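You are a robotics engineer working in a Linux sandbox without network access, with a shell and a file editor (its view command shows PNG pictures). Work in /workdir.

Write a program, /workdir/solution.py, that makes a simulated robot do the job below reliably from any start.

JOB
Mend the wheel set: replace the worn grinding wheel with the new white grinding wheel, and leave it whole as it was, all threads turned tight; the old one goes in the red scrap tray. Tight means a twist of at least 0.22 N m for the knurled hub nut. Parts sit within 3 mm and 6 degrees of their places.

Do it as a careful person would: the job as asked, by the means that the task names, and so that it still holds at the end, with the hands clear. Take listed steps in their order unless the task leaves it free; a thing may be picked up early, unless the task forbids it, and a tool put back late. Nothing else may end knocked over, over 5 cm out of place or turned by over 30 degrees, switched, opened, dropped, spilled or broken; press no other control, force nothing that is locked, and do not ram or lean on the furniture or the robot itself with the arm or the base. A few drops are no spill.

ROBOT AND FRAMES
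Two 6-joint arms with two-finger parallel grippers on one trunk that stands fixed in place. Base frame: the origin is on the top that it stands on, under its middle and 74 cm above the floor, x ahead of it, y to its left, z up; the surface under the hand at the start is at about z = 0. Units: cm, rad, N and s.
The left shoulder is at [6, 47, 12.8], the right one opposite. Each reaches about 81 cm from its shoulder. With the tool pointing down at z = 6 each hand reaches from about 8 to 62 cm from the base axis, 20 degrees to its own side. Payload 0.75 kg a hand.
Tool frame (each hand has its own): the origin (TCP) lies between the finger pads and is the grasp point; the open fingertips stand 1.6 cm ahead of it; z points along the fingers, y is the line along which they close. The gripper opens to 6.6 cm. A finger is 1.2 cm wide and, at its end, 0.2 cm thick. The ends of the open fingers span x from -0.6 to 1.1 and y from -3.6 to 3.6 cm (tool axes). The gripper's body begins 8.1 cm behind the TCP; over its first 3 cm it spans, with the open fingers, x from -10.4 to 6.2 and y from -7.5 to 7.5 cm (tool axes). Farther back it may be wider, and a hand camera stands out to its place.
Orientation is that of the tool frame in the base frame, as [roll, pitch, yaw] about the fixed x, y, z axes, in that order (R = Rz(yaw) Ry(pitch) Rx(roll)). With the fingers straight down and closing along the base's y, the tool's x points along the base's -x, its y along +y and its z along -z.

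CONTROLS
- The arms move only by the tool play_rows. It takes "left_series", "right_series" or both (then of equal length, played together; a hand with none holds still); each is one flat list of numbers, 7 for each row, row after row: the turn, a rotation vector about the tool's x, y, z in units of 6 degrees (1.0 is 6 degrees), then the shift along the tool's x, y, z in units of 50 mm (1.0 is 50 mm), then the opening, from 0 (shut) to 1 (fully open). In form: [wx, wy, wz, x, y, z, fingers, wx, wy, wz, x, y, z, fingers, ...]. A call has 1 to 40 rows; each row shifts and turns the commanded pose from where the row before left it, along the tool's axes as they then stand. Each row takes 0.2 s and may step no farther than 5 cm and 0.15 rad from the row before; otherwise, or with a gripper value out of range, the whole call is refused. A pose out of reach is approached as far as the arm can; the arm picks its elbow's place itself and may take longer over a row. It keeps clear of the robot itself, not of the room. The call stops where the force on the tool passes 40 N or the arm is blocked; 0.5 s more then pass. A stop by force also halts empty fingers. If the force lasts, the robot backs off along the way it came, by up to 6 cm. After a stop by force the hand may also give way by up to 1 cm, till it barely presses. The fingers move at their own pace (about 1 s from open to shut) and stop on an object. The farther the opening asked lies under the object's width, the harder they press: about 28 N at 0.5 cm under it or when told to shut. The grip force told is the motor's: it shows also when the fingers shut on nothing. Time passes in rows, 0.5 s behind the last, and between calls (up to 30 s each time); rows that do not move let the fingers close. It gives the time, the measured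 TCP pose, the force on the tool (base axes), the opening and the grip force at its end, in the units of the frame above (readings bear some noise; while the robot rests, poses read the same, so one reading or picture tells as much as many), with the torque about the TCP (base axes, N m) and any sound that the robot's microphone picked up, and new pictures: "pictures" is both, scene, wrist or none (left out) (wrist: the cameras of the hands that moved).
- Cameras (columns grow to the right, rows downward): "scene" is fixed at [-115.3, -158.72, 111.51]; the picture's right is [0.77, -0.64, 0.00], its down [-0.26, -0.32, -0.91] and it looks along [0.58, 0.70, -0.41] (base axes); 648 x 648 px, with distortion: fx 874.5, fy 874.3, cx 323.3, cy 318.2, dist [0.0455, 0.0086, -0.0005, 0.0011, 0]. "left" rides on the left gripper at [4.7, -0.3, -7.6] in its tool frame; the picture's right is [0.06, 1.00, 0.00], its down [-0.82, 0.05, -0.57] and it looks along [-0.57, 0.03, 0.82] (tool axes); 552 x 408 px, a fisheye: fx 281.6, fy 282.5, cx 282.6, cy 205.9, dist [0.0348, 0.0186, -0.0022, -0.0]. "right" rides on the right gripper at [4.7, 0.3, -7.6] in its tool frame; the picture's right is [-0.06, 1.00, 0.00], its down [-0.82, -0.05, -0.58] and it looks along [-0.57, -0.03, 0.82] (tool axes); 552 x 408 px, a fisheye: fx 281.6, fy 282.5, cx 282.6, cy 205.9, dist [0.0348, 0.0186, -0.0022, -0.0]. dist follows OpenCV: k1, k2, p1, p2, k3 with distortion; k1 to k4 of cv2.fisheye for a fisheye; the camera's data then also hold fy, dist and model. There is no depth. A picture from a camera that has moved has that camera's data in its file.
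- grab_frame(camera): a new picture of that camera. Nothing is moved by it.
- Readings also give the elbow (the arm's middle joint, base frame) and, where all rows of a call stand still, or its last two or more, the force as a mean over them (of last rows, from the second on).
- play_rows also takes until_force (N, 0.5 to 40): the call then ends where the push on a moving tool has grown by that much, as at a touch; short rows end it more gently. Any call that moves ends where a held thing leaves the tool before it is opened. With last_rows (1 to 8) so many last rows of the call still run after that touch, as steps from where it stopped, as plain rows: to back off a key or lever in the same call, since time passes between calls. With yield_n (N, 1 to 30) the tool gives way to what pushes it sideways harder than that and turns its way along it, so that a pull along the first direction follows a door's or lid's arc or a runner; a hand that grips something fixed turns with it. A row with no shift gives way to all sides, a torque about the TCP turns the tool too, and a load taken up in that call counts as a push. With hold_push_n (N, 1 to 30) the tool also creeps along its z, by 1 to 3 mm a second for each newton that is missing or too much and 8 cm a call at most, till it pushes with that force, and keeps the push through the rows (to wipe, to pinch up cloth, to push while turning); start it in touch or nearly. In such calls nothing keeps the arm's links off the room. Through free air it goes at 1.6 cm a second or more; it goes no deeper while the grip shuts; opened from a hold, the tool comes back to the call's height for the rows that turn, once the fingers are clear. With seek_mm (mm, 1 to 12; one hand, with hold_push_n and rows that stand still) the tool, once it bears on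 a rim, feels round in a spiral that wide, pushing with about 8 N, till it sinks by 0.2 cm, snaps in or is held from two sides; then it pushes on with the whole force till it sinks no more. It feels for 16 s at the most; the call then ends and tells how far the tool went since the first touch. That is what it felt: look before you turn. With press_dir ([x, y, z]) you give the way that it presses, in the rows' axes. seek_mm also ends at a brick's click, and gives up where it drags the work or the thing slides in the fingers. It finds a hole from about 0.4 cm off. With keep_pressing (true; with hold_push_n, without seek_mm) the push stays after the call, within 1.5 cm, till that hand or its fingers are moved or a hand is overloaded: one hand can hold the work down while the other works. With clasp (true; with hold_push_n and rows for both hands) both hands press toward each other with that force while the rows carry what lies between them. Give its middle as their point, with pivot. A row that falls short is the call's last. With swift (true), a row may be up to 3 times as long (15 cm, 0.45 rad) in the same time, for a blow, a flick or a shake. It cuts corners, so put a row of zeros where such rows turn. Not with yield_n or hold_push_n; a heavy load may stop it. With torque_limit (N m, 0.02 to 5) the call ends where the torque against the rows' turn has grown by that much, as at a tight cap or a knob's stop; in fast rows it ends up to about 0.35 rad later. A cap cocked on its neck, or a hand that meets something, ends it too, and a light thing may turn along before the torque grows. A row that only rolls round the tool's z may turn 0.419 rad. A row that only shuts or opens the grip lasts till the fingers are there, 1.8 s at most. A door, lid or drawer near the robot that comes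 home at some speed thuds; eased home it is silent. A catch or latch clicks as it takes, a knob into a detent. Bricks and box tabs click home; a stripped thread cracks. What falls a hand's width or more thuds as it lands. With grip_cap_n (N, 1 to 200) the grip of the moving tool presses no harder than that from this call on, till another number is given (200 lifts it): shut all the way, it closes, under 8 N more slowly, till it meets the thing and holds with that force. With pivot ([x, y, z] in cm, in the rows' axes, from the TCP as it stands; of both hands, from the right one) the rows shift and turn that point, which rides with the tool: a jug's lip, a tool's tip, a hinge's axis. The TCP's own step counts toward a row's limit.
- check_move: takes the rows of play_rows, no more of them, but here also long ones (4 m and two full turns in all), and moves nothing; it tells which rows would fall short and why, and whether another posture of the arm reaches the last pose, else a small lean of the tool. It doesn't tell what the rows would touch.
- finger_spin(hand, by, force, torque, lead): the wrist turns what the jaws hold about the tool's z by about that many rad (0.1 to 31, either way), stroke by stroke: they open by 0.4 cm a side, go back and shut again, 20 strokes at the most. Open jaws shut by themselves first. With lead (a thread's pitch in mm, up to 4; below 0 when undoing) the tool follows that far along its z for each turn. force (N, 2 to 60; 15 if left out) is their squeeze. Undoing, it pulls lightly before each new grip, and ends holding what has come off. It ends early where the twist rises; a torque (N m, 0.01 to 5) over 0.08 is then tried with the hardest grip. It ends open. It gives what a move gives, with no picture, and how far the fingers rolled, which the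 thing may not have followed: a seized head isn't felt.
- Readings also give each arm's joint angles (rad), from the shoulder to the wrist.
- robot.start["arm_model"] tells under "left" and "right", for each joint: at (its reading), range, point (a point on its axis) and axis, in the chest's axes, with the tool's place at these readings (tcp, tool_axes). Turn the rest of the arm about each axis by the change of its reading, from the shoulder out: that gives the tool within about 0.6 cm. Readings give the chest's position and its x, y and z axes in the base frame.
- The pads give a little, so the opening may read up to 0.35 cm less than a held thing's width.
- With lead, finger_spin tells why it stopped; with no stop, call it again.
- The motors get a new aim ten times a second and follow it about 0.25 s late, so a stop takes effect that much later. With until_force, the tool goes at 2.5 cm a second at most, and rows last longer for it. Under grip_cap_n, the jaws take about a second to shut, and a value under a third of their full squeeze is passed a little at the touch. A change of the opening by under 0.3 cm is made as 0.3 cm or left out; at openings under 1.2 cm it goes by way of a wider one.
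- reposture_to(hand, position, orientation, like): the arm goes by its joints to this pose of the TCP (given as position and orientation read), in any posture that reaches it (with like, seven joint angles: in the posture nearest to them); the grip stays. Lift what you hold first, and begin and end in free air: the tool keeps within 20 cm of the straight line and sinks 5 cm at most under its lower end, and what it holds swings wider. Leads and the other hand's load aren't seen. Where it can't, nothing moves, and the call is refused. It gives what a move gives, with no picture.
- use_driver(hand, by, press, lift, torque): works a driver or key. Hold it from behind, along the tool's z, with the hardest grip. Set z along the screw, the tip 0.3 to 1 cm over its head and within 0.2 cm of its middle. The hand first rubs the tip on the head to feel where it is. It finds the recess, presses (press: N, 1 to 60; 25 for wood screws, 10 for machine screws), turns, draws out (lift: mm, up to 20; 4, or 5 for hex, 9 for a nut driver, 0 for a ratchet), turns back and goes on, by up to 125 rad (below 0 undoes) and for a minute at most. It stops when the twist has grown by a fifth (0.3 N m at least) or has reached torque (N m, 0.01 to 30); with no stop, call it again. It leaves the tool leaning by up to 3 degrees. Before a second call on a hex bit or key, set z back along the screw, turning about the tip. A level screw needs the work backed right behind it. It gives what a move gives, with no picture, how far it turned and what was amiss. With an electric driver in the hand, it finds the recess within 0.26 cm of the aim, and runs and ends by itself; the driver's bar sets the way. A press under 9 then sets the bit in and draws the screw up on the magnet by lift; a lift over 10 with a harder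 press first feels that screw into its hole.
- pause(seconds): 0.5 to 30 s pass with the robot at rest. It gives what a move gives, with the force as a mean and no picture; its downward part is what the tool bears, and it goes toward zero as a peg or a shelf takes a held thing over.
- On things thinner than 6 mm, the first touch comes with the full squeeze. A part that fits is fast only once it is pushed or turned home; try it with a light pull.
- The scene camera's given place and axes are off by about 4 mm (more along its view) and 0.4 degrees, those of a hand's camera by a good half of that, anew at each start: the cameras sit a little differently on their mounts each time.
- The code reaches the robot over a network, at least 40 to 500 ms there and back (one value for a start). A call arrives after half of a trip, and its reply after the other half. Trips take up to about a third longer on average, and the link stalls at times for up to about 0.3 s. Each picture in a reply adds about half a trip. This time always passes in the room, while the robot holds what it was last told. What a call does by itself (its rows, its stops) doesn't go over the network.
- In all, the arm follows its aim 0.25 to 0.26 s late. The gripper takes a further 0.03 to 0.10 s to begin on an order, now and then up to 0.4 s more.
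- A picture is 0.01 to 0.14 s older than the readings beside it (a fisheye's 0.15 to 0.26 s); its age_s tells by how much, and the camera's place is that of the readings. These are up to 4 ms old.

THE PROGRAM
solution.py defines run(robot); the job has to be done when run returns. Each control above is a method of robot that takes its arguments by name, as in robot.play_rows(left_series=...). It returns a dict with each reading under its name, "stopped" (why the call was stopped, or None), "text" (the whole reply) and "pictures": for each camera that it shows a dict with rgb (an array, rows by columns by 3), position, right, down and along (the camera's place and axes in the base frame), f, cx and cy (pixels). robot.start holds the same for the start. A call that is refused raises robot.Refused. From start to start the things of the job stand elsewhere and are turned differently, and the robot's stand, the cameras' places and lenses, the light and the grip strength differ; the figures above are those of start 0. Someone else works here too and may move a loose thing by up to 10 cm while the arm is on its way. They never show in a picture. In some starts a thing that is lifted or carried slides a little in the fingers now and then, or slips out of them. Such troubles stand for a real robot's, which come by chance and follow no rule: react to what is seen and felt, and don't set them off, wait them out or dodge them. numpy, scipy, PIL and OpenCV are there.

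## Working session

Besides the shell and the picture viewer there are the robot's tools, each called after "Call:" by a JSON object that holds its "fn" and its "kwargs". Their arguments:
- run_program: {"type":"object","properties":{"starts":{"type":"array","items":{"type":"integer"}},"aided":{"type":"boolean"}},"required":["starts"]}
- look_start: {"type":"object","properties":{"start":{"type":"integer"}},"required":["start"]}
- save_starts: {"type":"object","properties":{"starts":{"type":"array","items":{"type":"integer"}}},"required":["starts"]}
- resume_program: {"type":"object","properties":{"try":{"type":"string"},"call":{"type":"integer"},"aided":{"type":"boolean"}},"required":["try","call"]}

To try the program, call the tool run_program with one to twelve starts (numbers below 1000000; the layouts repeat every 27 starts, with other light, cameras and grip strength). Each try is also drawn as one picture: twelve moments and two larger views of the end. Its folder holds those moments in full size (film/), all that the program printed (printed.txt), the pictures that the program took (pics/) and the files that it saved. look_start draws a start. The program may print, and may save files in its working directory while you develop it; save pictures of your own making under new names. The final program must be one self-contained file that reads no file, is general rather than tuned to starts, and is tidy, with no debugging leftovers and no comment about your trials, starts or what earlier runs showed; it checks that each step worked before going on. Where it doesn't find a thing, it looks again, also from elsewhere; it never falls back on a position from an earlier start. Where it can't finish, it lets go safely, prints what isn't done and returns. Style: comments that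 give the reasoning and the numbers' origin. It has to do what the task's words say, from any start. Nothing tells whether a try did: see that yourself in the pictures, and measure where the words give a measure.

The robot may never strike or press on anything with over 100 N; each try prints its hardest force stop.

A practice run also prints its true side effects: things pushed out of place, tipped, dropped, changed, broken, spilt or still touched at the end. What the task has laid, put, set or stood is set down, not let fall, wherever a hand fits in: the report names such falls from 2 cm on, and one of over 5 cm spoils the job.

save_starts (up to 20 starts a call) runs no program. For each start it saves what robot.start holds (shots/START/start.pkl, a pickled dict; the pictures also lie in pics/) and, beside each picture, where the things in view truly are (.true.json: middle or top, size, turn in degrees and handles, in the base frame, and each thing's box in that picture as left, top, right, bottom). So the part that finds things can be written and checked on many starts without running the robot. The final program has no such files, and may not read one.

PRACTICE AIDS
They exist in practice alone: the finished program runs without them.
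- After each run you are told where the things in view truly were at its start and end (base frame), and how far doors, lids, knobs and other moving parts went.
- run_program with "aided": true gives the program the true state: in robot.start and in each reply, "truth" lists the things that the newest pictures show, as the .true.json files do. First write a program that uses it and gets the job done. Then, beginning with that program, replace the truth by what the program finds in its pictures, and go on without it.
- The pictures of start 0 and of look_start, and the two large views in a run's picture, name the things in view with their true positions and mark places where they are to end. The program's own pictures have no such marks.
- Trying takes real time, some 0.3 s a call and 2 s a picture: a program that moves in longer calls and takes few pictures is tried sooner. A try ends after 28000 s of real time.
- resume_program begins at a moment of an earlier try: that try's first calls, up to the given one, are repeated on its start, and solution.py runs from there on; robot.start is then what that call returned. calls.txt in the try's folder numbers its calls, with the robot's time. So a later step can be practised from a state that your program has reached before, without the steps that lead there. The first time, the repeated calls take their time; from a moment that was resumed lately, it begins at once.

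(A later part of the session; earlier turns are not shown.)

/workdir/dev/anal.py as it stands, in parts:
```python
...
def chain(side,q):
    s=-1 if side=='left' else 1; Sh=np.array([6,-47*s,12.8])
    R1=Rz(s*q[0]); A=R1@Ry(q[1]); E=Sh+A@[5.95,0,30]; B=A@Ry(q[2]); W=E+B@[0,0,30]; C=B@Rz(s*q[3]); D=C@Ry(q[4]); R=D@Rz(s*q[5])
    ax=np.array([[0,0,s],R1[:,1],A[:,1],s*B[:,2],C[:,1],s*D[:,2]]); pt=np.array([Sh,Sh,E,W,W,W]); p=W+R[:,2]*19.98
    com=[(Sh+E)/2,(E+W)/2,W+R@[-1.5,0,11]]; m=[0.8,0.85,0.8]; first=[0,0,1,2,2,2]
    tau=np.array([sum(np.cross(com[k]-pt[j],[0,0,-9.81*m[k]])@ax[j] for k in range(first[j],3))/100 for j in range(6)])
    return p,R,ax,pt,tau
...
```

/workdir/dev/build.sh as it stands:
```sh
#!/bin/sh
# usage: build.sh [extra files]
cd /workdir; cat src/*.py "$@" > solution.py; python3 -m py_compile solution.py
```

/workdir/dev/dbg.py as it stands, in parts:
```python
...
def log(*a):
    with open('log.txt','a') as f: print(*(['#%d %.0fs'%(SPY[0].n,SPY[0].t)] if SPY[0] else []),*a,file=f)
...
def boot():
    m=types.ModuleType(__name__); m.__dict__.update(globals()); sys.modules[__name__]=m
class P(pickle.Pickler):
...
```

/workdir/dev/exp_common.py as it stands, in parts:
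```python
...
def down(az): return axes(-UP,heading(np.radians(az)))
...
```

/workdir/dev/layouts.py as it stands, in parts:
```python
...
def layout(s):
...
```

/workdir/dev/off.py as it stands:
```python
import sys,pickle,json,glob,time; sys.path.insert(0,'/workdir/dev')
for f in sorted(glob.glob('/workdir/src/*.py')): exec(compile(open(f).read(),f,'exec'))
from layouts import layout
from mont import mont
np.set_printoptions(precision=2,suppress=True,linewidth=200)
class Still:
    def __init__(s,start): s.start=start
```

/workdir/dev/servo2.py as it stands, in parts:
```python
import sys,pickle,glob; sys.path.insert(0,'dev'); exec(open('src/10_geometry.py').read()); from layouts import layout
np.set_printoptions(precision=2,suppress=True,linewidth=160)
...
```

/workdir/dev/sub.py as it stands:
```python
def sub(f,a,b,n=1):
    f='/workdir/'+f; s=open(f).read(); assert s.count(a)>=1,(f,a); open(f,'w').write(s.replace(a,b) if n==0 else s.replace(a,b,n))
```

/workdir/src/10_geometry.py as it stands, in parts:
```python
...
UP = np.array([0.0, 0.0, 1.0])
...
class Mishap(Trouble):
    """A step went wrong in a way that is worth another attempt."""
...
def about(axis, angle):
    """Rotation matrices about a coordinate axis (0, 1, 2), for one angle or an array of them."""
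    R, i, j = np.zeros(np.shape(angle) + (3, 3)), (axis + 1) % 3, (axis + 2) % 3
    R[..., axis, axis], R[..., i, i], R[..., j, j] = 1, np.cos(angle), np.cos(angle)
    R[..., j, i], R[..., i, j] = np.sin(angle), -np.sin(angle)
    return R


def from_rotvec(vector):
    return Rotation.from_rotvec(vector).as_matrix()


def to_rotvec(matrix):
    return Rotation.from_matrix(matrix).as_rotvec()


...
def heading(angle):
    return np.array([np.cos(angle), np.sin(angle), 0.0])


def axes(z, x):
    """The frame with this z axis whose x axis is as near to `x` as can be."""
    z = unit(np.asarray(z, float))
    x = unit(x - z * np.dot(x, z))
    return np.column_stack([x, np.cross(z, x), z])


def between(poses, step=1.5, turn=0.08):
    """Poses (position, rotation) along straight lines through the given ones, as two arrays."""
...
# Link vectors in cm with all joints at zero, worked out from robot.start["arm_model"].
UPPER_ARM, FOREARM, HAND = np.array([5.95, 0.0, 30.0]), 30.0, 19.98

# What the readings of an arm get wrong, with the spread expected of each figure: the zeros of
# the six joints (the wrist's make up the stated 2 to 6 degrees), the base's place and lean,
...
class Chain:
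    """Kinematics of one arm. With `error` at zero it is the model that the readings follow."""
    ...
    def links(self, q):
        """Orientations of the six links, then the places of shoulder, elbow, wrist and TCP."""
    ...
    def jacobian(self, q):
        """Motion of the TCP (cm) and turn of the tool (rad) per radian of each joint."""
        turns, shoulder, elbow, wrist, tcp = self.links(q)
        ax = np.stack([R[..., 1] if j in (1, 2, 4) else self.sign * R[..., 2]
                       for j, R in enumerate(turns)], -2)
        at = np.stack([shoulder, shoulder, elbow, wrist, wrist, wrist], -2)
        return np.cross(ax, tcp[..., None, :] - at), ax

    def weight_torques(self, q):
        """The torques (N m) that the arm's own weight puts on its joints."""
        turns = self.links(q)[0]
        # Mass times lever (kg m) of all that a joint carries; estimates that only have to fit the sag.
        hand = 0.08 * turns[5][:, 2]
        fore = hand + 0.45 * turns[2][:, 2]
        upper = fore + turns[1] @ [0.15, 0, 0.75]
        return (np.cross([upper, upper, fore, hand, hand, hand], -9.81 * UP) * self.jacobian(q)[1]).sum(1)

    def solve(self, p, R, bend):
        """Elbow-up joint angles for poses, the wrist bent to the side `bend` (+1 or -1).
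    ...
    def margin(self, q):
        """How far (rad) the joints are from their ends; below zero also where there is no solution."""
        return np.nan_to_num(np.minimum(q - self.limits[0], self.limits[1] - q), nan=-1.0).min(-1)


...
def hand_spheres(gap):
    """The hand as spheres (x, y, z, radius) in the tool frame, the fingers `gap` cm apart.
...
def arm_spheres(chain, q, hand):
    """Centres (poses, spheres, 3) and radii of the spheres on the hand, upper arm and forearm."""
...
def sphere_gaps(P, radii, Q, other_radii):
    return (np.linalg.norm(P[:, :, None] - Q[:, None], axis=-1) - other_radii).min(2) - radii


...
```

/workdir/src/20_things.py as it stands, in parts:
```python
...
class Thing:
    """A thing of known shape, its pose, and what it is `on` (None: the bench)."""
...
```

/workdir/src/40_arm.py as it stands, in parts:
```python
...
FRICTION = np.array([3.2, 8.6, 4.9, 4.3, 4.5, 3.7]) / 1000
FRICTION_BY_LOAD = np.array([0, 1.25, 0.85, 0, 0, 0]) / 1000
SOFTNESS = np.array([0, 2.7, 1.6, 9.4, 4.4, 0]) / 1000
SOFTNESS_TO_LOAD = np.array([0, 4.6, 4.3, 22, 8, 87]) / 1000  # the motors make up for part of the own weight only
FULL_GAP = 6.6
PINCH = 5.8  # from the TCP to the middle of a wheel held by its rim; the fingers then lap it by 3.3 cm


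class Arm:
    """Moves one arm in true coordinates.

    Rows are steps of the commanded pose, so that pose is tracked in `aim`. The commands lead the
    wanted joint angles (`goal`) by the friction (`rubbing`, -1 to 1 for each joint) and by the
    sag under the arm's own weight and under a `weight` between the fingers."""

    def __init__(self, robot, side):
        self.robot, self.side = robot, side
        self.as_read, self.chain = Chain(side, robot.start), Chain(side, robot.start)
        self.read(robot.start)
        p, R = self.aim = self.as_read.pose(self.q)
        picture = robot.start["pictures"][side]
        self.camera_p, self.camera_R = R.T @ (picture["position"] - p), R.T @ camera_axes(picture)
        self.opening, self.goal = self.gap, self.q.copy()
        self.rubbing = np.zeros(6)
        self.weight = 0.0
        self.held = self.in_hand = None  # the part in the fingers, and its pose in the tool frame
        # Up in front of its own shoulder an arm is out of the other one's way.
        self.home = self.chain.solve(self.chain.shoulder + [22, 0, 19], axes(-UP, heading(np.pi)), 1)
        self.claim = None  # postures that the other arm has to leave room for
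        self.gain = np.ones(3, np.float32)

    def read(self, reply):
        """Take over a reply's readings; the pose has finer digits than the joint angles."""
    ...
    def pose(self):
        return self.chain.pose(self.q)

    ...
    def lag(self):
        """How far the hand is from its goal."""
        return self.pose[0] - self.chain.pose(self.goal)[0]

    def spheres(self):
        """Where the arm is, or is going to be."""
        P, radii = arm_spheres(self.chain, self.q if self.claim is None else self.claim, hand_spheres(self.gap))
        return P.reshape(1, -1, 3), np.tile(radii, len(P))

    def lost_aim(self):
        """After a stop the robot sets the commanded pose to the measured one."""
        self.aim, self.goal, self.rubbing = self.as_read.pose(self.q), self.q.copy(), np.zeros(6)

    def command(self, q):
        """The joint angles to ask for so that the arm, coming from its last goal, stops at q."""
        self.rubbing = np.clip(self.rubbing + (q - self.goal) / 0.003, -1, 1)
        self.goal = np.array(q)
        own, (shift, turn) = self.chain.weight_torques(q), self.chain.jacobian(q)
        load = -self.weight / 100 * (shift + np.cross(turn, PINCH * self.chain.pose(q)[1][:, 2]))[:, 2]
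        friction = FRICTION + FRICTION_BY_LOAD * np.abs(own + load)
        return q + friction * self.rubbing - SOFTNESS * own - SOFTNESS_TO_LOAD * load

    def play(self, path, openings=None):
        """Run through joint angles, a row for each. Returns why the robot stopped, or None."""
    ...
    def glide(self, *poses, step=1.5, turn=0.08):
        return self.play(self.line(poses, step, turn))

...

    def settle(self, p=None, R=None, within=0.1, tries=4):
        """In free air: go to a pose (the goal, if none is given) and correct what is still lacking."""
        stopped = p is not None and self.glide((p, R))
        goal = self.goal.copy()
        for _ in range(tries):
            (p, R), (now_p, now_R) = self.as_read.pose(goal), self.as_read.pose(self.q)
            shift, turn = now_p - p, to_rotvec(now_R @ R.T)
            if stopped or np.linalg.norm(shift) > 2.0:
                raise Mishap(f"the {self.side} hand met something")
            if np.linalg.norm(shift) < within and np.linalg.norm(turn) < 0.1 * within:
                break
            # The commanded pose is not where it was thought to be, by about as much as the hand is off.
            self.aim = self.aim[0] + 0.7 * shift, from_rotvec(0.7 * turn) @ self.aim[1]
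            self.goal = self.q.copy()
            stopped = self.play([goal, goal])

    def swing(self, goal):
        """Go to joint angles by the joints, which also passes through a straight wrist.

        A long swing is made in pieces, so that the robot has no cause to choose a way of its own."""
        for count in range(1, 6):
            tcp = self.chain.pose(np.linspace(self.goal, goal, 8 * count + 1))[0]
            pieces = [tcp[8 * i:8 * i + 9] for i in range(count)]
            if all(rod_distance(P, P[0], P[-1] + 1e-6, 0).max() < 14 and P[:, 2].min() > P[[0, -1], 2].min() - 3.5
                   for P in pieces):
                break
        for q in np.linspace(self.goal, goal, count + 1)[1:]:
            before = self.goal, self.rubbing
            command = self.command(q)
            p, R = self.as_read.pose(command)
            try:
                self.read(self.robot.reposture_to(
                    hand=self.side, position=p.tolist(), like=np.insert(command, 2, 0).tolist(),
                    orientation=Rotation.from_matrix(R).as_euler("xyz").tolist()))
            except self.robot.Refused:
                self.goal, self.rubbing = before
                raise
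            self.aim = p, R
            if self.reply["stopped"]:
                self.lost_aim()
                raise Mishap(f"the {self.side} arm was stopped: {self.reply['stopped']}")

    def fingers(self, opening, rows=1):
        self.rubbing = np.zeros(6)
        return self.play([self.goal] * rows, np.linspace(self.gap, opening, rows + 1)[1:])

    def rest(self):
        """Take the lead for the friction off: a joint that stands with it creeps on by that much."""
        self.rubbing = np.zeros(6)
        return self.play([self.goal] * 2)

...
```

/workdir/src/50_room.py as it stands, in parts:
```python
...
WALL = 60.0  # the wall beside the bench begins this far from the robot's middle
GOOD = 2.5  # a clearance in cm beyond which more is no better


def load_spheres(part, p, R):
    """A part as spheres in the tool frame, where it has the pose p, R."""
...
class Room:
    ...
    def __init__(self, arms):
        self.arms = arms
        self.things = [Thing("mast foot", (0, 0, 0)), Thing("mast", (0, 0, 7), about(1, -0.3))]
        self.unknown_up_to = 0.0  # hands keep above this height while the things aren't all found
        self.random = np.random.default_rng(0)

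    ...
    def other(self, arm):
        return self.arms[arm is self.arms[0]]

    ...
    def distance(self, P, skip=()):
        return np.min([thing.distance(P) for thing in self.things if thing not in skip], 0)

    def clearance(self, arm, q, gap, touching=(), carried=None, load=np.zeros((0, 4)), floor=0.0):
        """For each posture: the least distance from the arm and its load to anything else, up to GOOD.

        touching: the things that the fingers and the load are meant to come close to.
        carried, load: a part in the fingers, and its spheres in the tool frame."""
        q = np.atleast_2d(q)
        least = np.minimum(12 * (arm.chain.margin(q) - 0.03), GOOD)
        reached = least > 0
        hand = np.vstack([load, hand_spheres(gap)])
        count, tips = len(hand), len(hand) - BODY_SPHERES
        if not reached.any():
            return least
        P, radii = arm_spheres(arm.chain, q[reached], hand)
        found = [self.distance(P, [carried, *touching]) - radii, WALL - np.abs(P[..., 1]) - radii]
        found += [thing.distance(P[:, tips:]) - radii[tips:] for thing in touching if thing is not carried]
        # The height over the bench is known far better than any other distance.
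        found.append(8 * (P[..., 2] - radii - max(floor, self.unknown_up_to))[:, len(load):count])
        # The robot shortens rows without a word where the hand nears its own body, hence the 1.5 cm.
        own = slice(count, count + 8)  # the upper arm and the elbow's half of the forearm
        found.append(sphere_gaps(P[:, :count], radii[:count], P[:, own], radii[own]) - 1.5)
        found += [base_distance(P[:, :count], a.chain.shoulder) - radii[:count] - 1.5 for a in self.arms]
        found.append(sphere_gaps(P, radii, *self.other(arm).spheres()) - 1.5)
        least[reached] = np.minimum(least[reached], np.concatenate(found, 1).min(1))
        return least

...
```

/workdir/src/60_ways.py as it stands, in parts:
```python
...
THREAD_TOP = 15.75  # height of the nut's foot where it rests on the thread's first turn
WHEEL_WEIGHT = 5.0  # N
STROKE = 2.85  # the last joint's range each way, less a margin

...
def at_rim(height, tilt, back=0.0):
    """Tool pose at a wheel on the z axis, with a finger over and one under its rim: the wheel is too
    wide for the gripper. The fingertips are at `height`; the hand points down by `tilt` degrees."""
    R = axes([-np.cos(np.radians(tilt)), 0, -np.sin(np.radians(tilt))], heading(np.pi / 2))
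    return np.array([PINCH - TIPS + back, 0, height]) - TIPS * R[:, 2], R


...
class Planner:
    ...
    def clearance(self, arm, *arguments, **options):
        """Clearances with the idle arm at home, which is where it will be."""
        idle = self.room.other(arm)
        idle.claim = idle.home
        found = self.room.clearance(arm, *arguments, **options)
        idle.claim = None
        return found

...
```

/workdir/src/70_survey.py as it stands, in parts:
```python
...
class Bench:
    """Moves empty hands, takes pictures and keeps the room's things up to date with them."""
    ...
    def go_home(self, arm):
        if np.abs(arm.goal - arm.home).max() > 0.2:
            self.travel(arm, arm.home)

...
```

```bash
cd /workdir; cp -r src old/src_c; cat dev/sub.py; cat > /tmp/e1.py <<'EOF'
exec(open('/workdir/dev/sub.py').read())
sub('src/10_geometry.py','''    def weight_torques(self, q):
        """The torques (N m) that the arm's own weight puts on its joints."""
        turns = self.links(q)[0]
        # Mass times lever (kg m) of all that a joint carries; estimates that only have to fit the sag.
        hand = 0.08 * turns[5][:, 2]
        fore = hand + 0.45 * turns[2][:, 2]
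        upper = fore + turns[1] @ [0.15, 0, 0.75]
        return (np.cross([upper, upper, fore, hand, hand, hand], -9.81 * UP) * self.jacobian(q)[1]).sum(1)
''','''    def torques(self, q, weight):
        """The torques (N m) on the joints from the arm's own weight, and from a wheel's in the fingers."""
        turns, (shift, turn) = self.links(q)[0], self.jacobian(q)
        # Mass times lever (kg m) of all that a joint carries; estimates that only have to fit the sag.
        hand = 0.08 * turns[5][..., 2]
        fore = hand + 0.45 * turns[2][..., 2]
        upper = fore + turns[1] @ [0.15, 0, 0.75]
        own = (np.cross(np.stack([upper, upper, fore, hand, hand, hand], -2), -9.81 * UP) * turn).sum(-1)
        return own, -weight / 100 * (shift + np.cross(turn, PINCH * turns[5][..., None, :, 2]))[..., 2]
''')
sub('src/10_geometry.py','''UPPER_ARM, FOREARM, HAND = np.array([5.95, 0.0, 30.0]), 30.0, 19.98
''','''UPPER_ARM, FOREARM, HAND = np.array([5.95, 0.0, 30.0]), 30.0, 19.98
PINCH = 5.8  # from the TCP to the middle of a wheel held by its rim; the fingers then lap it by 3.3 cm
''')
sub('src/40_arm.py','''PINCH = 5.8  # from the TCP to the middle of a wheel held by its rim; the fingers then lap it by 3.3 cm
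''','')
sub('src/40_arm.py','''        own, (shift, turn) = self.chain.weight_torques(q), self.chain.jacobian(q)
        load = -self.weight / 100 * (shift + np.cross(turn, PINCH * self.chain.pose(q)[1][:, 2]))[:, 2]
        friction = FRICTION + FRICTION_BY_LOAD * np.abs(own + load)
        return q + friction * self.rubbing - SOFTNESS * own - SOFTNESS_TO_LOAD * load
''','''        own, load = self.chain.torques(q, self.weight)
        friction = FRICTION + FRICTION_BY_LOAD * np.abs(own + load)
        return q + friction * self.rubbing - SOFTNESS * own - SOFTNESS_TO_LOAD * load + self.trim
''')
sub('src/40_arm.py','''    wanted joint angles (`goal`) by the friction (`rubbing`, -1 to 1 for each joint) and by the
    sag under the arm's own weight and under a `weight` between the fingers."""''','''    wanted joint angles (`goal`) by the friction (`rubbing`, -1 to 1 for each joint), by the sag
    under the arm's own weight and a `weight` between the fingers, and by a `trim` for the rest."""''')
sub('src/40_arm.py','''        self.rubbing = np.zeros(6)
        self.weight = 0.0
''','''        self.rubbing, self.trim = np.zeros(6), np.zeros(6)
        self.weight = 0.0
''')
sub('src/40_arm.py','''    def settle(self, p=None, R=None, within=0.1, tries=4):
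        """In free air: go to a pose (the goal, if none is given) and correct what is still lacking."""
        stopped = p is not None and self.glide((p, R))
        goal = self.goal.copy()
        for _ in range(tries):
            (p, R), (now_p, now_R) = self.as_read.pose(goal), self.as_read.pose(self.q)
            shift, turn = now_p - p, to_rotvec(now_R @ R.T)
            if stopped or np.linalg.norm(shift) > 2.0:
                raise Mishap(f"the {self.side} hand met something")
            if np.linalg.norm(shift) < within and np.linalg.norm(turn) < 0.1 * within:
                break
            # The commanded pose is not where it was thought to be, by about as much as the hand is off.
            self.aim = self.aim[0] + 0.7 * shift, from_rotvec(0.7 * turn) @ self.aim[1]
            self.goal = self.q.copy()
            stopped = self.play([goal, goal])
''','''    def settle(self, *poses, within=0.17):
        """In free air: go through some poses, if any, and correct what is then still lacking."""
        stopped = poses and self.glide(*poses)
        goal = self.goal.copy()
        for _ in range(3):
            miss = goal - self.q
            if stopped or np.linalg.norm(self.lag) > 2.0:
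                raise Mishap(f"the {self.side} hand met something")
            if np.linalg.norm(self.lag) < within and np.abs(miss).max() < 0.1 * within:
                break
            # A joint that stopped short is asked for more. One that overshot only has its lead for
            # the friction turned round, since more than that would make it overshoot again.
            self.trim += np.where(miss * self.rubbing < 0, 0.0, 0.8 * miss)
            self.goal = self.q.copy()
            stopped = self.play([goal, goal])

    def wriggle(self, high, low, R, width):
        """Go down in a star of strokes across the way, so that a bore which rests on a step of
        the spindle passes the very middle and drops. Returns whether the hand got down."""
        stopped = self.glide((high, R), step=0.4)
        star = [(high + (low - high) * k / 10 + width * heading(2.8 * k), R) for k in range(10)]
        return not (stopped or self.glide(*star, (low, R), step=1.2 * width)) and self.lag[2] < 0.42
''')
sub('src/40_arm.py','''        self.aim, self.goal, self.rubbing = self.as_read.pose(self.q), self.q.copy(), np.zeros(6)
''','''        self.aim, self.goal = self.as_read.pose(self.q), self.q.copy()
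        self.rubbing, self.trim = np.zeros(6), np.zeros(6)
''')
sub('src/40_arm.py','''        for q in np.linspace(self.goal, goal, count + 1)[1:]:
''','''        self.trim = np.zeros(6)
        for q in np.linspace(self.goal, goal, count + 1)[1:]:
''')
sub('src/50_room.py','''        self.things = [Thing("mast foot", (0, 0, 0)), Thing("mast", (0, 0, 7), about(1, -0.3))]
''','''        self.mast = [Thing("mast foot", (0, 0, 0)), Thing("mast", (0, 0, 7), about(1, -0.3))]
        self.things = list(self.mast)
''')
sub('src/50_room.py','''        found.append(sphere_gaps(P, radii, *self.other(arm).spheres()) - 1.5)
''','''        found += [thing.distance(P[:, len(load):]) - radii[len(load):] - 1.5 for thing in self.mast]
        found.append(sphere_gaps(P, radii, *self.other(arm).spheres()) - 1.5)
''')
sub('src/50_room.py','''        least = np.minimum(12 * (arm.chain.margin(q) - 0.03), GOOD)
        reached = least > 0
''','''        least = np.minimum(12 * (arm.chain.margin(q) - 0.03), GOOD)
        if carried is not None and carried.is_wheel:
            strain = np.abs(sum(arm.chain.torques(np.nan_to_num(q), WHEEL_WEIGHT))[..., 1])
            least = np.minimum(least, 0.8 * (SHOULDER_TORQUE - strain))
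        reached = least > 0
''')
sub('src/50_room.py','''        """For each posture: the least distance from the arm and its load to anything else, up to GOOD.

''','''        """For each posture: the least distance from the arm and its load to anything else, up to GOOD.
        What is left of the joints' range and of the shoulder's strength counts as a distance too.

''')
sub('src/50_room.py','''GOOD = 2.5  # a clearance in cm beyond which more is no better
''','''GOOD = 2.5  # a clearance in cm beyond which more is no better
WHEEL_WEIGHT = 5.0  # N
SHOULDER_TORQUE = 12.5  # N m as Chain.torques has it; a little over this the motor gives out
''')
sub('src/60_ways.py','''WHEEL_WEIGHT = 5.0  # N
''','')
EOF
python3 /tmp/e1.py; export OMP_NUM_THREADS=1 OPENBLAS_NUM_THREADS=1; nproc; grep -n "weight_torques" -r src dev | head; (for i in 0 1 2; do python3 dev/t_plan.py $(seq $i 3 26) > /tmp/plan$i.txt 2>&1 & done; wait); cat /tmp/plan?.txt | sort -n
```

```text
def sub(f,a,b,n=1):
    f='/workdir/'+f; s=open(f).read(); assert s.count(a)>=1,(f,a); open(f,'w').write(s.replace(a,b) if n==0 else s.replace(a,b,n))
1
dev/t_servo.py:7:        a=r['arm']; q=r['q']; r['own']=a.chain.weight_torques(q); sh,tu=a.chain.jacobian(q); r['load']=-r['weight']/100*(sh+np.cross(tu,PINCH*a.chain.pose(q)[1][:,2]))[:,2]
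 0 rests [1.04 1.04] | nu:r2.1/2.5[138:34,-2] co:l2.5/2.1[144:18,13] fl:r2.5/2.5[111:0,-20] pi:l2.5/2.5(67,105) sp:l2.5/2.5[100:38,25] wo:r2.1/2.5(225,172) wh:l2.5/1.0(142,119) sp:l2.5/2.5 pi:l2.5/2.5(105,67) fl:r2.0/2.5 co:l2.0/2.5 nu:r2.0/2.1 23s
 1 rests [2.16 2.42] | nu:l2.1/2.2[150:26,-3] co:r2.5/2.5[146:12,-13] fl:r2.5/2.5[106:28,4] pi:r2.4/2.5(285,322) sp:l2.5/2.3[95:6,22] wo:l2.3/2.5(127,210) wh:r2.5/2.4(255,300) sp:l2.3/2.5 pi:r2.5/2.5(322,300) fl:r2.0/2.5 co:r2.0/2.5 nu:l2.0/2.1 24s
 2 rests [1.68 0.  ] | nu:l2.1/2.2[165:32,1] co:l2.5/2.4[152:28,-4] fl:l2.5/2.5[114:34,9] pi:l2.5/2.5(67,67) sp:l2.5/2.4[99:14,-6] wo:r1.7/2.5(285,285) wh:l1.7/1.8(29,82) sp:l2.4/2.5 pi:l2.5/2.5(67,67) fl:l2.0/2.5 co:l2.0/2.5 nu:l2.0/2.1 19s
 3 rests [1.82 1.69] | nu:l2.1/2.5[136:-4,22] co:r2.5/2.5[136:-4,-25] fl:l2.5/2.3[87:-8,30] pi:r2.1/1.8(277,337) sp:r2.5/2.3[69:26,4] wo:l2.3/2.5(127,180) wh:r2.5/2.5(262,277) sp:r2.3/2.5 pi:r2.5/2.5(345,285) fl:l2.0/2.5 co:r2.0/2.5 nu:l2.0/2.1 29s
 4 rests [1.79 1.74] | nu:l2.1/2.2[122:27,-3] co:r2.5/2.3[111:23,-9] fl:r2.5/2.5[82:29,4] pi:l2.5/2.5(67,105) sp:r2.5/2.4[75:-1,-13] wo:r1.6/2.5(247,172) wh:l2.5/1.8(150,135) sp:r2.4/2.5 pi:l2.5/2.5(105,67) fl:r2.0/2.5 co:r2.0/2.5 nu:l2.0/2.1 23s
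 5 rests [1.13 0.  ] | nu:l2.1/2.2[124:32,1] co:l2.5/2.5[123:34,9] fl:l2.5/2.0[84:12,-6] pi:l2.5/2.5(67,75) FAIL spacer 29s
 6 rests [0.38 0.  ] | nu:l2.1/2.5[137:34,7] co:l2.5/2.5[131:36,0] fl:l2.5/2.0[96:12,-6] pi:l2.5/2.5(67,75) FAIL spacer 28s
 7 rests [1.44 0.  ] | nu:l2.1/2.2[175:32,1] co:l2.5/2.4[169:18,-8] fl:l2.5/2.5[117:34,9] pi:l2.5/2.5(67,75) sp:l2.5/1.8[104:10,-8] wo:r1.4/2.5(292,285) wh:l2.0/1.8(14,82) sp:l1.8/2.5 pi:l2.5/2.5(75,67) fl:l2.0/2.5 co:l2.0/2.5 nu:l2.0/2.1 29s
 8 rests [0.77 0.  ] | nu:l2.1/2.2[121:32,1] co:l2.5/2.5[123:34,9] fl:l2.5/0.5[96:4,-10] pi:l2.5/2.5(67,75) FAIL spacer 25s
 9 rests [0. 0.] 4s
10 rests [0. 0.] 5s
11 rests [1.13 0.  ] | nu:l2.1/2.2[100:32,1] co:l2.5/2.4[99:20,-8] fl:l2.5/2.5[69:34,9] pi:l2.5/2.5(142,105) sp:l2.5/2.1[66:12,-6] wo:r1.1/2.5(300,292) wh:l2.5/2.5(180,150) sp:l2.1/2.5 pi:l2.5/2.5(67,67) fl:l2.0/2.5 co:l2.0/2.5 nu:l2.0/2.1 19s
12 rests [1.83 0.  ] | nu:l2.1/2.2[154:32,1] co:l2.5/2.5[144:34,9] fl:l2.5/2.5[99:30,35] pi:l2.5/2.5(67,59) FAIL spacer 22s
13 rests [0.59 1.39] | nu:l2.1/2.2[162:27,8] co:l2.5/2.5[160:29,0] fl:r2.5/2.5[111:33,-7] pi:l2.5/1.7(67,45) sp:r2.5/2.5[103:31,-15] wo:r1.7/2.5(315,307) wh:l1.4/1.9(345,67) sp:r2.5/2.5 pi:l1.7/2.5(45,67) fl:r2.0/2.5 co:l2.0/2.5 nu:l2.0/2.1 21s
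14 rests [1.85 0.63] | nu:l2.1/2.2[136:24,-6] co:l2.5/2.2[136:32,1] fl:l2.5/2.5[71:18,23] pi:l2.5/2.5(67,105) sp:l2.5/2.2[52:34,9] wo:r2.0/2.5(247,172) wh:l1.9/1.9(165,142) sp:l2.2/2.5 pi:l2.5/2.5(82,67) fl:l2.0/2.5 co:l2.0/2.5 nu:l2.0/2.1 25s
15 rests [0. 0.] 5s
16 rests [2.01 0.  ] | nu:l2.1/2.2[150:24,-6] co:l2.5/2.2[134:32,1] fl:l2.5/2.5[83:34,9] pi:l2.5/2.5(150,105) FAIL spacer 21s
17 rests [2.31 2.41] | nu:r2.1/2.2[133:28,4] co:r2.5/2.5[134:12,-13] fl:l2.5/2.5[100:6,22] pi:r2.4/2.5(277,322) sp:l2.5/2.2[93:-2,24] wo:l2.2/2.5(127,195) wh:r2.5/1.8(270,292) sp:l2.2/2.5 pi:r2.5/2.5(322,292) fl:l2.0/2.5 co:r2.0/2.5 nu:r2.0/2.1 24s
18 rests [1.16 0.37] | nu:l2.1/2.2[154:27,-3] co:r2.5/2.5[142:29,4] fl:r2.5/2.4[97:-1,-13] pi:l2.1/2.5(67,105) sp:r2.5/2.0[89:33,-9] wo:r1.6/2.5(247,172) wh:l1.2/1.8(37,82) sp:r2.0/2.5 pi:l2.5/2.5(105,67) fl:r2.0/2.5 co:r2.0/2.5 nu:l2.0/2.1 24s
19 rests [0.   1.47] | nu:r2.1/2.5[54:0,-23] co:r2.5/2.5[46:-8,-25] fl:l2.5/1.3[31:-8,34] pi:r1.5/2.5(322,322) FAIL spacer 34s
20 rests [1.13 0.  ] | nu:l2.1/2.2[151:32,1] co:l2.5/2.5[147:34,9] fl:l2.5/2.5[105:30,35] pi:l2.5/2.4(67,59) sp:l2.5/2.4[102:14,-6] wo:r1.1/2.5(300,300) wh:l2.4/1.8(45,82) sp:l2.4/2.5 pi:l2.4/2.5(59,67) fl:l2.0/2.5 co:l2.0/2.5 nu:l2.0/2.1 24s
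21 rests [1.82 1.33] | nu:l2.1/2.1[128:26,8] co:l2.5/2.5[124:-4,22] fl:r2.5/2.5[93:-6,-25] pi:r2.5/1.8(255,337) sp:r2.5/2.5[75:22,-35] wo:l2.5/2.5(127,187) wh:r2.2/1.8(285,262) sp:r2.5/2.5 pi:r2.3/2.3(345,277) fl:r2.0/2.5 co:l2.0/2.5 nu:l2.0/2.1 30s
22 rests [1.32 1.32] | nu:l2.1/2.5[116:28,20] co:l2.5/2.5[119:28,30] fl:r2.5/2.5[93:-6,-25] pi:r2.5/2.5(277,352) sp:r2.5/2.5[75:22,-33] wo:l1.3/2.5(29,37) wh:r2.5/2.5(277,292) sp:r2.5/2.5 pi:r2.5/2.5(345,300) fl:r2.0/2.5 co:l2.0/2.5 nu:l2.0/2.1 27s
23 rests [0.6 0.8] | nu:l2.1/2.2[137:27,8] co:l2.5/2.5[139:29,0] fl:r2.5/2.4[101:-1,-13] pi:l0.8/1.6(142,202) sp:r2.5/2.5[97:33,-13] wo:r1.7/2.5(315,307) wh:l2.5/1.9(142,127) sp:r2.5/2.5 pi:l1.9/2.5(195,135) fl:r2.0/2.5 co:l2.0/2.5 nu:l2.0/2.1 21s
24 rests [1.19 1.19] | nu:l2.1/2.5[162:0,14] co:l2.5/2.3[151:0,22] fl:r2.5/2.5[109:-6,-25] pi:r2.5/2.5(292,352) sp:l2.5/2.5[91:22,38] wo:l1.2/2.5(22,45) wh:r2.5/2.5(262,300) sp:l2.5/2.5 pi:r2.5/2.5(345,300) fl:r2.0/2.5 co:l2.0/2.5 nu:l2.0/2.1 27s
25 rests [1.16 1.16] | nu:l2.1/2.5[166:-4,22] co:r2.5/2.5[167:22,-21] fl:r2.5/2.5[133:-6,-25] pi:r2.5/2.2(292,352) sp:r2.5/2.5[113:22,-29] wo:l1.2/2.5(127,172) wh:r2.5/2.5(285,300) sp:r2.5/2.5 pi:r2.2/2.3(352,307) fl:r2.0/2.5 co:r2.0/2.5 nu:l2.0/2.1 19s
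26 rests [0.34 0.34] | nu:r2.1/2.5[149:29,2] co:r2.5/2.5[136:1,-19] fl:l2.5/2.5[106:35,28] pi:l2.5/2.5(67,105) sp:r2.5/2.5[93:25,-33] wo:r0.3/2.5(239,187) wh:l0.8/1.8(14,82) sp:r2.5/2.5 pi:l2.5/2.5(105,67) fl:l2.0/2.5 co:r2.0/2.5 nu:r2.0/2.1 15s
```

```bash
cd /workdir; grep -n -B8 -A8 "robot's body" runs/025_start6/log.txt | cut -c1-330 | head -50; cat dev/why.py dev/t_why.py dev/layouts.py; python3 - <<'EOF'
import sys; sys.path.insert(0,'dev')
from layouts import layout
for s in range(27):
    L=layout(s); print(s,{k:L[k] for k in L if k!='start'})
EOF
```

```text
54-#142 265s   ease left True z 14.31 lag [ 0.04 -0.01  0.01] gap 6.6 
55-#143 266s   ease left True z 13.89 lag [ 0.03  0.05 -0.01] gap 6.6 
56-#145 268s   ease left True z 14.81 lag [-0.    0.05 -0.28] gap 5.67 true [ 0.   0.  13.8] tilt 1
57-#146 270s   ease left True z 17.00 lag [ 0.05  0.03 -0.47] gap 5.67 true [ 0.1  0.  16. ] tilt 1
58-#147 272s   ease left True z 19.74 lag [ 0.01  0.07 -0.51] gap 5.67 true [ 0.1  0.  18.7] tilt 1
59-#154 281s   grip [-0.01 -0.01  1.85] [  0.   -0.  -57.3] flange [  1.74 -10.78   7.  ] err [-0.07 -0.02  0.  ] tilt 0.5/1 true [2.1, -10.6, 7.8] slack [-0.03  0.   -0.08]
60-#154 281s LOWER flange [  1.71 -10.65   0.  ] bearing 135 clear 1.3 [ 1.66  0.99  0.47 -0.05  1.67  0.91]
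61-#155 281s       TRUTH steel flange [  2.1 -10.6   7.8] -> [  2.2 -10.4   2.5] 0
62:#157 285s    play_rows  ["left hand out of reach, approached as far as the arm can: row 1 (row 1: the arm would meet the robot's body; short by 0.3 cm and 0.017 rad)"]
63-#157 285s MISHAP the left hand met something
64-#158 285s ['worn wheel [17.71  7.32  6.9 ] err [ 0.   -0.03 -0.05] tilt 0.0/0 true [18.0, 7.5, 7.6]', 'spacer [17.71  7.35  8.2 ] (no truth)', 'pink wheel [17.71  7.34 10.7 ] err [ 0.   -0.01 -0.05] tilt 0.0/0 true [18.0, 7.5, 11.4]', 'flange [  1.74 -10.78   7.  ] err [-0.17 -0.02  5.4 ] tilt 0.5/0 true [2.2, -10.6, 2.4]', '
65-#158 285s Traceback (most recent call last):
66-  File "solution.py", line 1737, in run
67-    name,on=job.steps[0]; job.bring(job.room.named(name)[0],on); job.steps.pop(0)
68-                          ~~~~~~~~~^^^^^^^^^^^^^^^^^^^^^^^^^^^^
69-  File "solution.py", line 1618, in bring
70-    return self.set_down(ways[0], on, place)
def why(room,arm,q,gap,touching=(),carried=None):
    out={'margin':(12*(arm.chain.margin(q)-.03)).min(),'q5':np.abs(q[:,4]).min(),'jump':np.abs(np.diff(q,axis=0)).max()}
    if np.isnan(q).any(): return 'unreachable'
    m=np.minimum(q-arm.chain.limits[0],arm.chain.limits[1]-q).min(0); hand=hand_spheres(gap); count=len(hand); tips=count-BODY_SPHERES
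    P,radii=arm_spheres(arm.chain,q,hand); d={}
    for t in room.things:
        if t is carried: continue
        f=tips if t in touching else 0; D=t.distance(P[:,f:])-radii[f:]; d[t.name+'%d'%room.things.index(t)+':s%d'%(f+D.min(0).argmin())]=D.min()
    d['wall']=(WALL-np.abs(P[...,1])-radii).min(); d['bench']=8*(P[...,2]-radii)[:,:count].min(); own=slice(count,count+8)
    d['self']=(sphere_gaps(P[:,:count],radii[:count],P[:,own],radii[own])-1.5).min(); d['base']=min((base_distance(P[:,:count],a.chain.shoulder)-radii[:count]-1.5).min() for a in room.arms)
    d['other']=(sphere_gaps(P,radii,*room.other(arm).spheres())-1.5).min(); d['q%d'%(m.argmin()+1)]=12*(m.min()-.03)
    return ' '.join('%s %.1f'%(k,v) for k,v in sorted(d.items(),key=lambda e:e[1])[:3] if v<2.5)+(' q5=%.2f'%out['q5'] if out['q5']<.25 else '')+(' jump %.2f'%out['jump'] if out['jump']>.5 else '')
def scanwhy(room,arm,part,on,place,taking,roll=0,bend=1,step=15):
    for b in np.arange(0,360,step):
        w=Way(arm,part,on,place,taking,np.radians(b),roll); q=arm.chain.solve(*between(w.laden+w.empty,2.5,.15),bend); r=why(room,arm,q,w.gap,room.group(on) if on else [],part)
        if r!='unreachable': print('  ',b,r)
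exec(open('/workdir/dev/off.py').read()); exec(open('/workdir/dev/mock.py').read()); exec(open('/workdir/dev/why.py').read())
def setup(s):
    global r,b,room,pl,g,hub,R,pink,worn,white,L,Rt
    r=Mock(s); b=Bench(r); room=b.room; room.things+=r.things; pl=Planner(room); g=lambda n:room.named(n)[0]; hub=g('hub'); R=room.named('rest')
    room.things=[t for t in room.things if t.is_wheel or t.on is not hub]; pink,worn,white=g('pink wheel'),g('worn wheel'),g('white wheel'); L,Rt=b.arms
    for a in b.arms: a.q=a.goal=a.home.copy()
setup(14); print('14 rest1'); scanwhy(room,L,pink,R[1],place_on(pink,R[1]),False)
print('14 pink off'); scanwhy(room,L,pink,hub,pink.p,True)
setup(3); print('3 rest1'); scanwhy(room,Rt,pink,R[1],place_on(pink,R[1]),False)
print('3 rest2'); scanwhy(room,Rt,pink,R[2],place_on(pink,R[2]),False)
print('3 pink off'); scanwhy(room,L,pink,hub,pink.p,True)
import json,pickle,numpy as np
def layout(s):
    seen={}
    for c in ['scene','left','right']:
        for t in json.load(open(f'/workdir/shots/{s}/pics/000_{c}.true.json'))['things']:
            seen[(t['name'],tuple(t.get('centre',t.get('top'))))]=t
    g=lambda n:[t for k,t in seen.items() if k[0]==n]
    n=g('knurled hub nut')[0]; S=np.array(n['centre'][:2]); sg=1 if n['yaw']<0 else -1
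    tr=g('red scrap tray'); lf=g('leaflet')
    return dict(S=S,sg=sg,white=np.array(g('white grinding wheel')[0]['centre'][:2]),rests=[S+sg*np.array([15,16]),S+sg*np.array([1,31])],
      tray=(np.array(tr[0]['centre'][:2]),tr[0]['yaw']) if tr else (np.array([15,-22.]),-80),leaf=(np.array(lf[0]['centre'][:2]),lf[0]['yaw']) if lf else (S+sg*np.array([32,0]),-90*sg),start=pickle.load(open(f'/workdir/shots/{s}/start.pkl','rb')))
0 {'S': array([18. , -2.5]), 'sg': 1, 'white': array([ 6. , 18.5]), 'rests': [array([33. , 13.5]), array([19. , 28.5])], 'tray': (array([ 23.5, -22.7]), -57.0), 'leaf': (array([50.5, -7.2]), -89.0)}
1 {'S': array([12. ,  2.5]), 'sg': -1, 'white': array([ 30. , -16.8]), 'rests': [array([ -3. , -13.5]), array([ 11. , -28.5])], 'tray': (array([23.3, 24.1]), 102.0), 'leaf': (array([-20. ,   2.5]), 90)}
2 {'S': array([18. ,  7.5]), 'sg': 1, 'white': array([ 4.1, 20.4]), 'rests': [array([33. , 23.5]), array([19. , 38.5])], 'tray': (array([ 16.5, -24.3]), -109.0), 'leaf': (array([56.8, -1.5]), -91.0)}
3 {'S': array([12. ,  2.5]), 'sg': -1, 'white': array([ 25.9, -11.7]), 'rests': [array([ -3. , -13.5]), array([ 11. , -28.5])], 'tray': (array([20.4, 22.1]), 94.0), 'leaf': (array([-20. ,   2.5]), 90)}
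4 {'S': array([13. ,  2.5]), 'sg': 1, 'white': array([ 6.4, 20.6]), 'rests': [array([28. , 18.5]), array([14. , 33.5])], 'tray': (array([ 22.2, -24.9]), -78.0), 'leaf': (array([48.9, -5.3]), -83.0)}
5 {'S': array([18. ,  7.5]), 'sg': 1, 'white': array([ 1.7, 19.8]), 'rests': [array([33. , 23.5]), array([19. , 38.5])], 'tray': (array([ 15., -22.]), -80), 'leaf': (array([51.8,  8.9]), -83.0)}
6 {'S': array([18. ,  7.5]), 'sg': 1, 'white': array([ 0.8, 21. ]), 'rests': [array([33. , 23.5]), array([19. , 38.5])], 'tray': (array([ 19.8, -19.7]), -66.0), 'leaf': (array([54.8, 10.8]), -91.0)}
7 {'S': array([18. ,  7.5]), 'sg': 1, 'white': array([-0.1, 22.8]), 'rests': [array([33. , 23.5]), array([19. , 38.5])], 'tray': (array([ 18.2, -24.3]), -94.0), 'leaf': (array([56.6, 12.1]), -94.0)}
8 {'S': array([18. ,  7.5]), 'sg': 1, 'white': array([ 3.8, 16.4]), 'rests': [array([33. , 23.5]), array([19. , 38.5])], 'tray': (array([ 18.3, -18.5]), -112.0), 'leaf': (array([51.5, 10.7]), -96.0)}
9 {'S': array([18. ,  2.5]), 'sg': 1, 'white': array([ 2.1, 17.8]), 'rests': [array([33. , 18.5]), array([19. , 33.5])], 'tray': (array([ 20.5, -19.2]), -91.0), 'leaf': (array([52.1, -5.4]), -85.0)}
10 {'S': array([13. ,  2.5]), 'sg': 1, 'white': array([ 0. , 21.1]), 'rests': [array([28. , 18.5]), array([14. , 33.5])], 'tray': (array([ 15.5, -20.8]), -53.0), 'leaf': (array([45.3,  1.1]), -94.0)}
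11 {'S': array([18. ,  7.5]), 'sg': 1, 'white': array([16.1, 25.7]), 'rests': [array([33. , 23.5]), array([19. , 38.5])], 'tray': (array([ 17.1, -22.8]), -96.0), 'leaf': (array([51.4, -0.4]), -84.0)}
12 {'S': array([18. ,  7.5]), 'sg': 1, 'white': array([ 8.1, 19.1]), 'rests': [array([33. , 23.5]), array([19. , 38.5])], 'tray': (array([ 24.1, -20.8]), -59.0), 'leaf': (array([55.4,  1.8]), -85.0)}
13 {'S': array([13. ,  2.5]), 'sg': 1, 'white': array([ 0.6, 21. ]), 'rests': [array([28. , 18.5]), array([14. , 33.5])], 'tray': (array([ 11.6, -24.2]), -80.0), 'leaf': (array([50.3,  5.5]), -83.0)}
14 {'S': array([18. ,  7.5]), 'sg': 1, 'white': array([ 1.9, 27.2]), 'rests': [array([33. , 23.5]), array([19. , 38.5])], 'tray': (array([ 20.8, -27.3]), -106.0), 'leaf': (array([50.5,  8.5]), -87.0)}
15 {'S': array([13. ,  2.5]), 'sg': 1, 'white': array([ 0.6, 17.6]), 'rests': [array([28. , 18.5]), array([14. , 33.5])], 'tray': (array([ 15., -22.]), -80), 'leaf': (array([48.7,  0.6]), -101.0)}
16 {'S': array([18. ,  7.5]), 'sg': 1, 'white': array([15.1, 23.3]), 'rests': [array([33. , 23.5]), array([19. , 38.5])], 'tray': (array([ 22.9, -28.3]), -92.0), 'leaf': (array([52.8,  3.1]), -94.0)}
17 {'S': array([12. ,  2.5]), 'sg': -1, 'white': array([ 27.4, -10.2]), 'rests': [array([ -3. , -13.5]), array([ 11. , -28.5])], 'tray': (array([22.4, 22.4]), 99.0), 'leaf': (array([-20. ,   2.5]), 90)}
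18 {'S': array([13. ,  2.5]), 'sg': 1, 'white': array([ 6.7, 17.1]), 'rests': [array([28. , 18.5]), array([14. , 33.5])], 'tray': (array([ 22. , -23.9]), -96.0), 'leaf': (array([50.3, -4.5]), -98.0)}
19 {'S': array([12. ,  2.5]), 'sg': -1, 'white': array([ 15.7, -15.6]), 'rests': [array([ -3. , -13.5]), array([ 11. , -28.5])], 'tray': (array([ 8.4, 23.1]), 103.0), 'leaf': (array([-20. ,   2.5]), 90)}
20 {'S': array([18. ,  7.5]), 'sg': 1, 'white': array([ 1. , 15.4]), 'rests': [array([33. , 23.5]), array([19. , 38.5])], 'tray': (array([ 15., -22.]), -80), 'leaf': (array([53.4,  7.9]), -80.0)}
21 {'S': array([12. ,  2.5]), 'sg': -1, 'white': array([20.5, -8.9]), 'rests': [array([ -3. , -13.5]), array([ 11. , -28.5])], 'tray': (array([19.8, 26.2]), 104.0), 'leaf': (array([-20. ,   2.5]), 90)}
22 {'S': array([12. ,  2.5]), 'sg': -1, 'white': array([27.1, -7.1]), 'rests': [array([ -3. , -13.5]), array([ 11. , -28.5])], 'tray': (array([11.2, 23.1]), 83.0), 'leaf': (array([-20. ,   2.5]), 90)}
23 {'S': array([13. ,  2.5]), 'sg': 1, 'white': array([10.7, 18.3]), 'rests': [array([28. , 18.5]), array([14. , 33.5])], 'tray': (array([ 14.2, -22.1]), -116.0), 'leaf': (array([48.4, -6.4]), -83.0)}
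24 {'S': array([12. ,  2.5]), 'sg': -1, 'white': array([30.9, -8.1]), 'rests': [array([ -3. , -13.5]), array([ 11. , -28.5])], 'tray': (array([17.7, 22.8]), 94.0), 'leaf': (array([-20. ,   2.5]), 90)}
25 {'S': array([12. ,  2.5]), 'sg': -1, 'white': array([26.8, -2.5]), 'rests': [array([ -3. , -13.5]), array([ 11. , -28.5])], 'tray': (array([20. , 21.4]), 87.0), 'leaf': (array([-20. ,   2.5]), 90)}
26 {'S': array([13. ,  2.5]), 'sg': 1, 'white': array([ 0.5, 21.2]), 'rests': [array([28. , 18.5]), array([14. , 33.5])], 'tray': (array([ 20.9, -18.4]), -73.0), 'leaf': (array([49.8, -0.3]), -93.0)}
```

```bash
cd /workdir; grep -rh "check_move" dev/*.py | head -5; cat dev/t_mast.py; grep -rh -i -A3 "check" runs/*/printed.txt runs/*/log.txt 2>/dev/null | cut -c1-420 | head -20; cat dev/r_survey.py
```

```text
exec(open('/workdir/dev/off.py').read()); exec(open('/workdir/dev/dbg.py').read())
(b,views),n=load('runs/023_start3/survey.pkl'); ims=[]
T=[Thing('mast foot',[0.1,0,0]),Thing('mast',(0,0,7),about(1,-.3))]; T[0].pieces=[disc(5,0,4.3,'grey'),disc(4,4.3,10,'grey')]
for v in [views[i] for i in(1,3,5,7,9,11)]:
    im=cv2.resize(np.clip(v.picture['rgb'][:,:,::-1]*1.6,0,255).astype(np.uint8),None,fx=1.2,fy=1.2)
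    for t in T:
        for u,w in v.project(t.outline(v.p,.4)[0]@t.R.T+t.p): cv2.circle(im,(int(u*1.2),int(w*1.2)),1,(0,255,0),-1)
    ims.append(im)
mont(ims,3)
_s=Bench.search
def _search(self,views,thing,*a):
    f,s=_s(self,views,thing,*a); log('search',thing.name,len(views),f,round(s,2)); return f,s
Bench.search=_search
def run(robot):
    boot(); robot=Spy(robot); b=Bench(robot); allv=[]
    _l=Arm.look
    def look(a): v=_l(a); allv.append(v); return v
    Arm.look=look
    try: b.survey()
    except Exception: log(traceback.format_exc())
    Arm.look=_l
    log('cpu',time.process_time(),'wall',time.time()-T0)
    for v in allv: v.rgb=v.rgb.astype(np.float16)
    save((b,allv),'survey')
    robot.grab_frame(camera='scene')
    for t in b.room.things[2:]: log(versus(t))
    for A in b.arms: e=A.chain.error; log(np.degrees(e[:6]),e[6:9],np.degrees(e[9:11]),e[11:14],np.degrees(e[14:]))
    log('inl',np.array([np.mean(e.weight>.08) for e in b.edges]))
    ims=[draw(v,e) for v,e in zip(b.views,b.edges)]; ims+=[0*ims[0]]*(-len(ims)%4)
    cv2.imwrite('fit.png',np.vstack([np.hstack(ims[i:i+4]) for i in range(0,len(ims),4)]))
```

```bash
cd /workdir; cat > dev/exp_mast.py <<'EOF'
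def run(robot):
    boot(); ALARM[0]=500; b=Bench(robot); room=b.room; rng=np.random.default_rng(1); out=[]
    for a in b.arms: b.go_home(a)
    t0=time.time(); n=0
    for it in range(3000):
        if n>=110 or time.time()-t0>380: break
        arm=b.arms[rng.integers(2)]; ch=arm.as_read; kind=rng.integers(3)
        ang=rng.uniform(-np.pi,np.pi); brg=rng.uniform(-np.pi,np.pi); gap=6.6 if kind==0 else rng.choice([2.8,6.6])
        if kind==0: z=rng.choice([2.0,2.0,11,15]); R=about(2,brg)@axes(-UP,heading(0))
        else: z=rng.choice([6,7.6,11.4,17]); R=about(2,brg)@at_rim(z,14 if z<7 else 3)[1]@about(2,rng.choice([0,np.pi]))
        d=np.arange(34,0,-.4); P=d[:,None]*heading(ang)+z*UP; q=ch.solve(P,np.tile(R,(len(d),1,1)),1)
        hand=hand_spheres(gap); ok=ch.margin(q)>.03
        C,rad=arm_spheres(ch,np.nan_to_num(q),hand); D=np.stack([t.distance(C)-rad for t in room.mast],-1); m=D.min((1,2))
        i0=np.argmax(m<5) ; i1=np.argmax(m<-2)
        if i0==0 or i1<=i0 or not ok[i0:i1+1].all() or i1-i0>28: continue
        room.things=[Thing('nut',(100,0,0))]; mast=room.mast; room.mast=[]; c=room.clearance(arm,q[i0:i1+1],gap); room.mast=mast; room.things=list(mast)
        if c.min()<1.5: continue
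        ps,Rs=between([arm.aim,(P[i0]*[1,1,0]+28*UP,R),(P[i0],R)],15,.6)
        qq=ch.solve(ps,Rs,1)
        if len(ps)>11 or (ch.margin(qq)<.02).any() or (np.abs(qq[:,4])<.2).any() or room.clearance(arm,qq,gap).min()<1.5: continue
        k0=len(ps)-1; ps=np.vstack([ps,P[i0+1:i1+1]]); Rs=np.vstack([Rs,np.tile(R,(i1-i0,1,1))])
        rows=[np.r_[to_rotvec(Rs[k-1].T@Rs[k])/np.radians(6),(ps[k]-ps[k-1])@Rs[k-1]/5,gap/6.6] for k in range(1,len(ps))]
        t=time.time()
        try: r=robot.check_move(**{arm.side+'_series':np.ravel(rows).tolist()})
        except robot.Refused as e: log('refused',e); continue
        n+=1
        if n<4: log({k:v for k,v in r.items() if k!='text'})
        log(arm.side,kind,'z',z,'k0',k0,'%.1fs'%(time.time()-t),r['text'][:260].replace('\n',' | '))
        out.append((arm.side,kind,z,gap,k0,q[i0:i1+1],D[i0:i1+1],r['text']))
    pickle.dump(out,open('out.pkl','wb'))
EOF
sh dev/build.sh dev/dbg.py dev/exp_mast.py
```

```text
(no output)
```

Call:
{"fn": "run_program", "kwargs": {"starts": [9]}}

```text
start 9: the program ran to its end; ended at 42 s after 112 calls; force stops 0; side effects: none; picture: runs/026_start9/film.png
truly, at the start (base frame, cm): white grinding wheel middle [2.1, 17.8, 4.1], turned -65.0 degrees; green wheel spacer middle [18.0, 2.5, 9.5], turned -90.0 degrees; pink grinding wheel middle [18.0, 2.5, 11.4], turned -90.0 degrees; steel flange middle [18.0, 2.5, 12.8], turned -90.0 degrees; brass thrust collar middle [18.0, 2.5, 14.4], turned -90.0 degrees; knurled hub nut middle [18.0, 2.5, 16.2], turned -90.0 degrees; worn grinding wheel middle [18.0, 2.5, 7.6], turned -90.0 degrees; scrap top [20.5, -19.2, 0.4], turned -91.0 degrees; wheel rest middle [33.0, 18.5, 2.3], turned -90.0 degrees; red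 scrap tray middle [20.5, -19.2, 1.5], turned -91.0 degrees; leaflet middle [52.1, -5.4, 13.3], turned -85.0 degrees; wheel rest middle [19.0, 33.5, 2.3], turned -90.0 degrees; wheel rest middle [2.1, 17.8, 2.3], turned -90.0 degrees
truly, at the end (base frame, cm): white grinding wheel middle [2.1, 17.8, 4.1], turned -65.0 degrees; green wheel spacer middle [18.0, 2.5, 9.5], turned -90.0 degrees; pink grinding wheel middle [18.0, 2.5, 11.4], turned -90.0 degrees; steel flange middle [18.0, 2.5, 12.8], turned -90.0 degrees; brass thrust collar middle [18.0, 2.5, 14.4], turned -90.0 degrees; knurled hub nut middle [18.0, 2.5, 16.2], turned -90.0 degrees; worn grinding wheel middle [18.0, 2.5, 7.6], turned -90.0 degrees; scrap top [20.5, -19.2, 0.4], turned -91.0 degrees; wheel rest middle [19.0, 33.5, 2.3], turned -90.0 degrees; safety goggles middle [58.0, -41.5, 3.7], turned -110.0 degrees; wheel rest middle [33.0, 18.5, 2.3], turned -90.0 degrees; red scrap tray middle [20.5, -19.2, 1.5], turned -91.0 degrees; work gloves middle [58.2, 45.3, 1.3], turned -78.0 degrees
```

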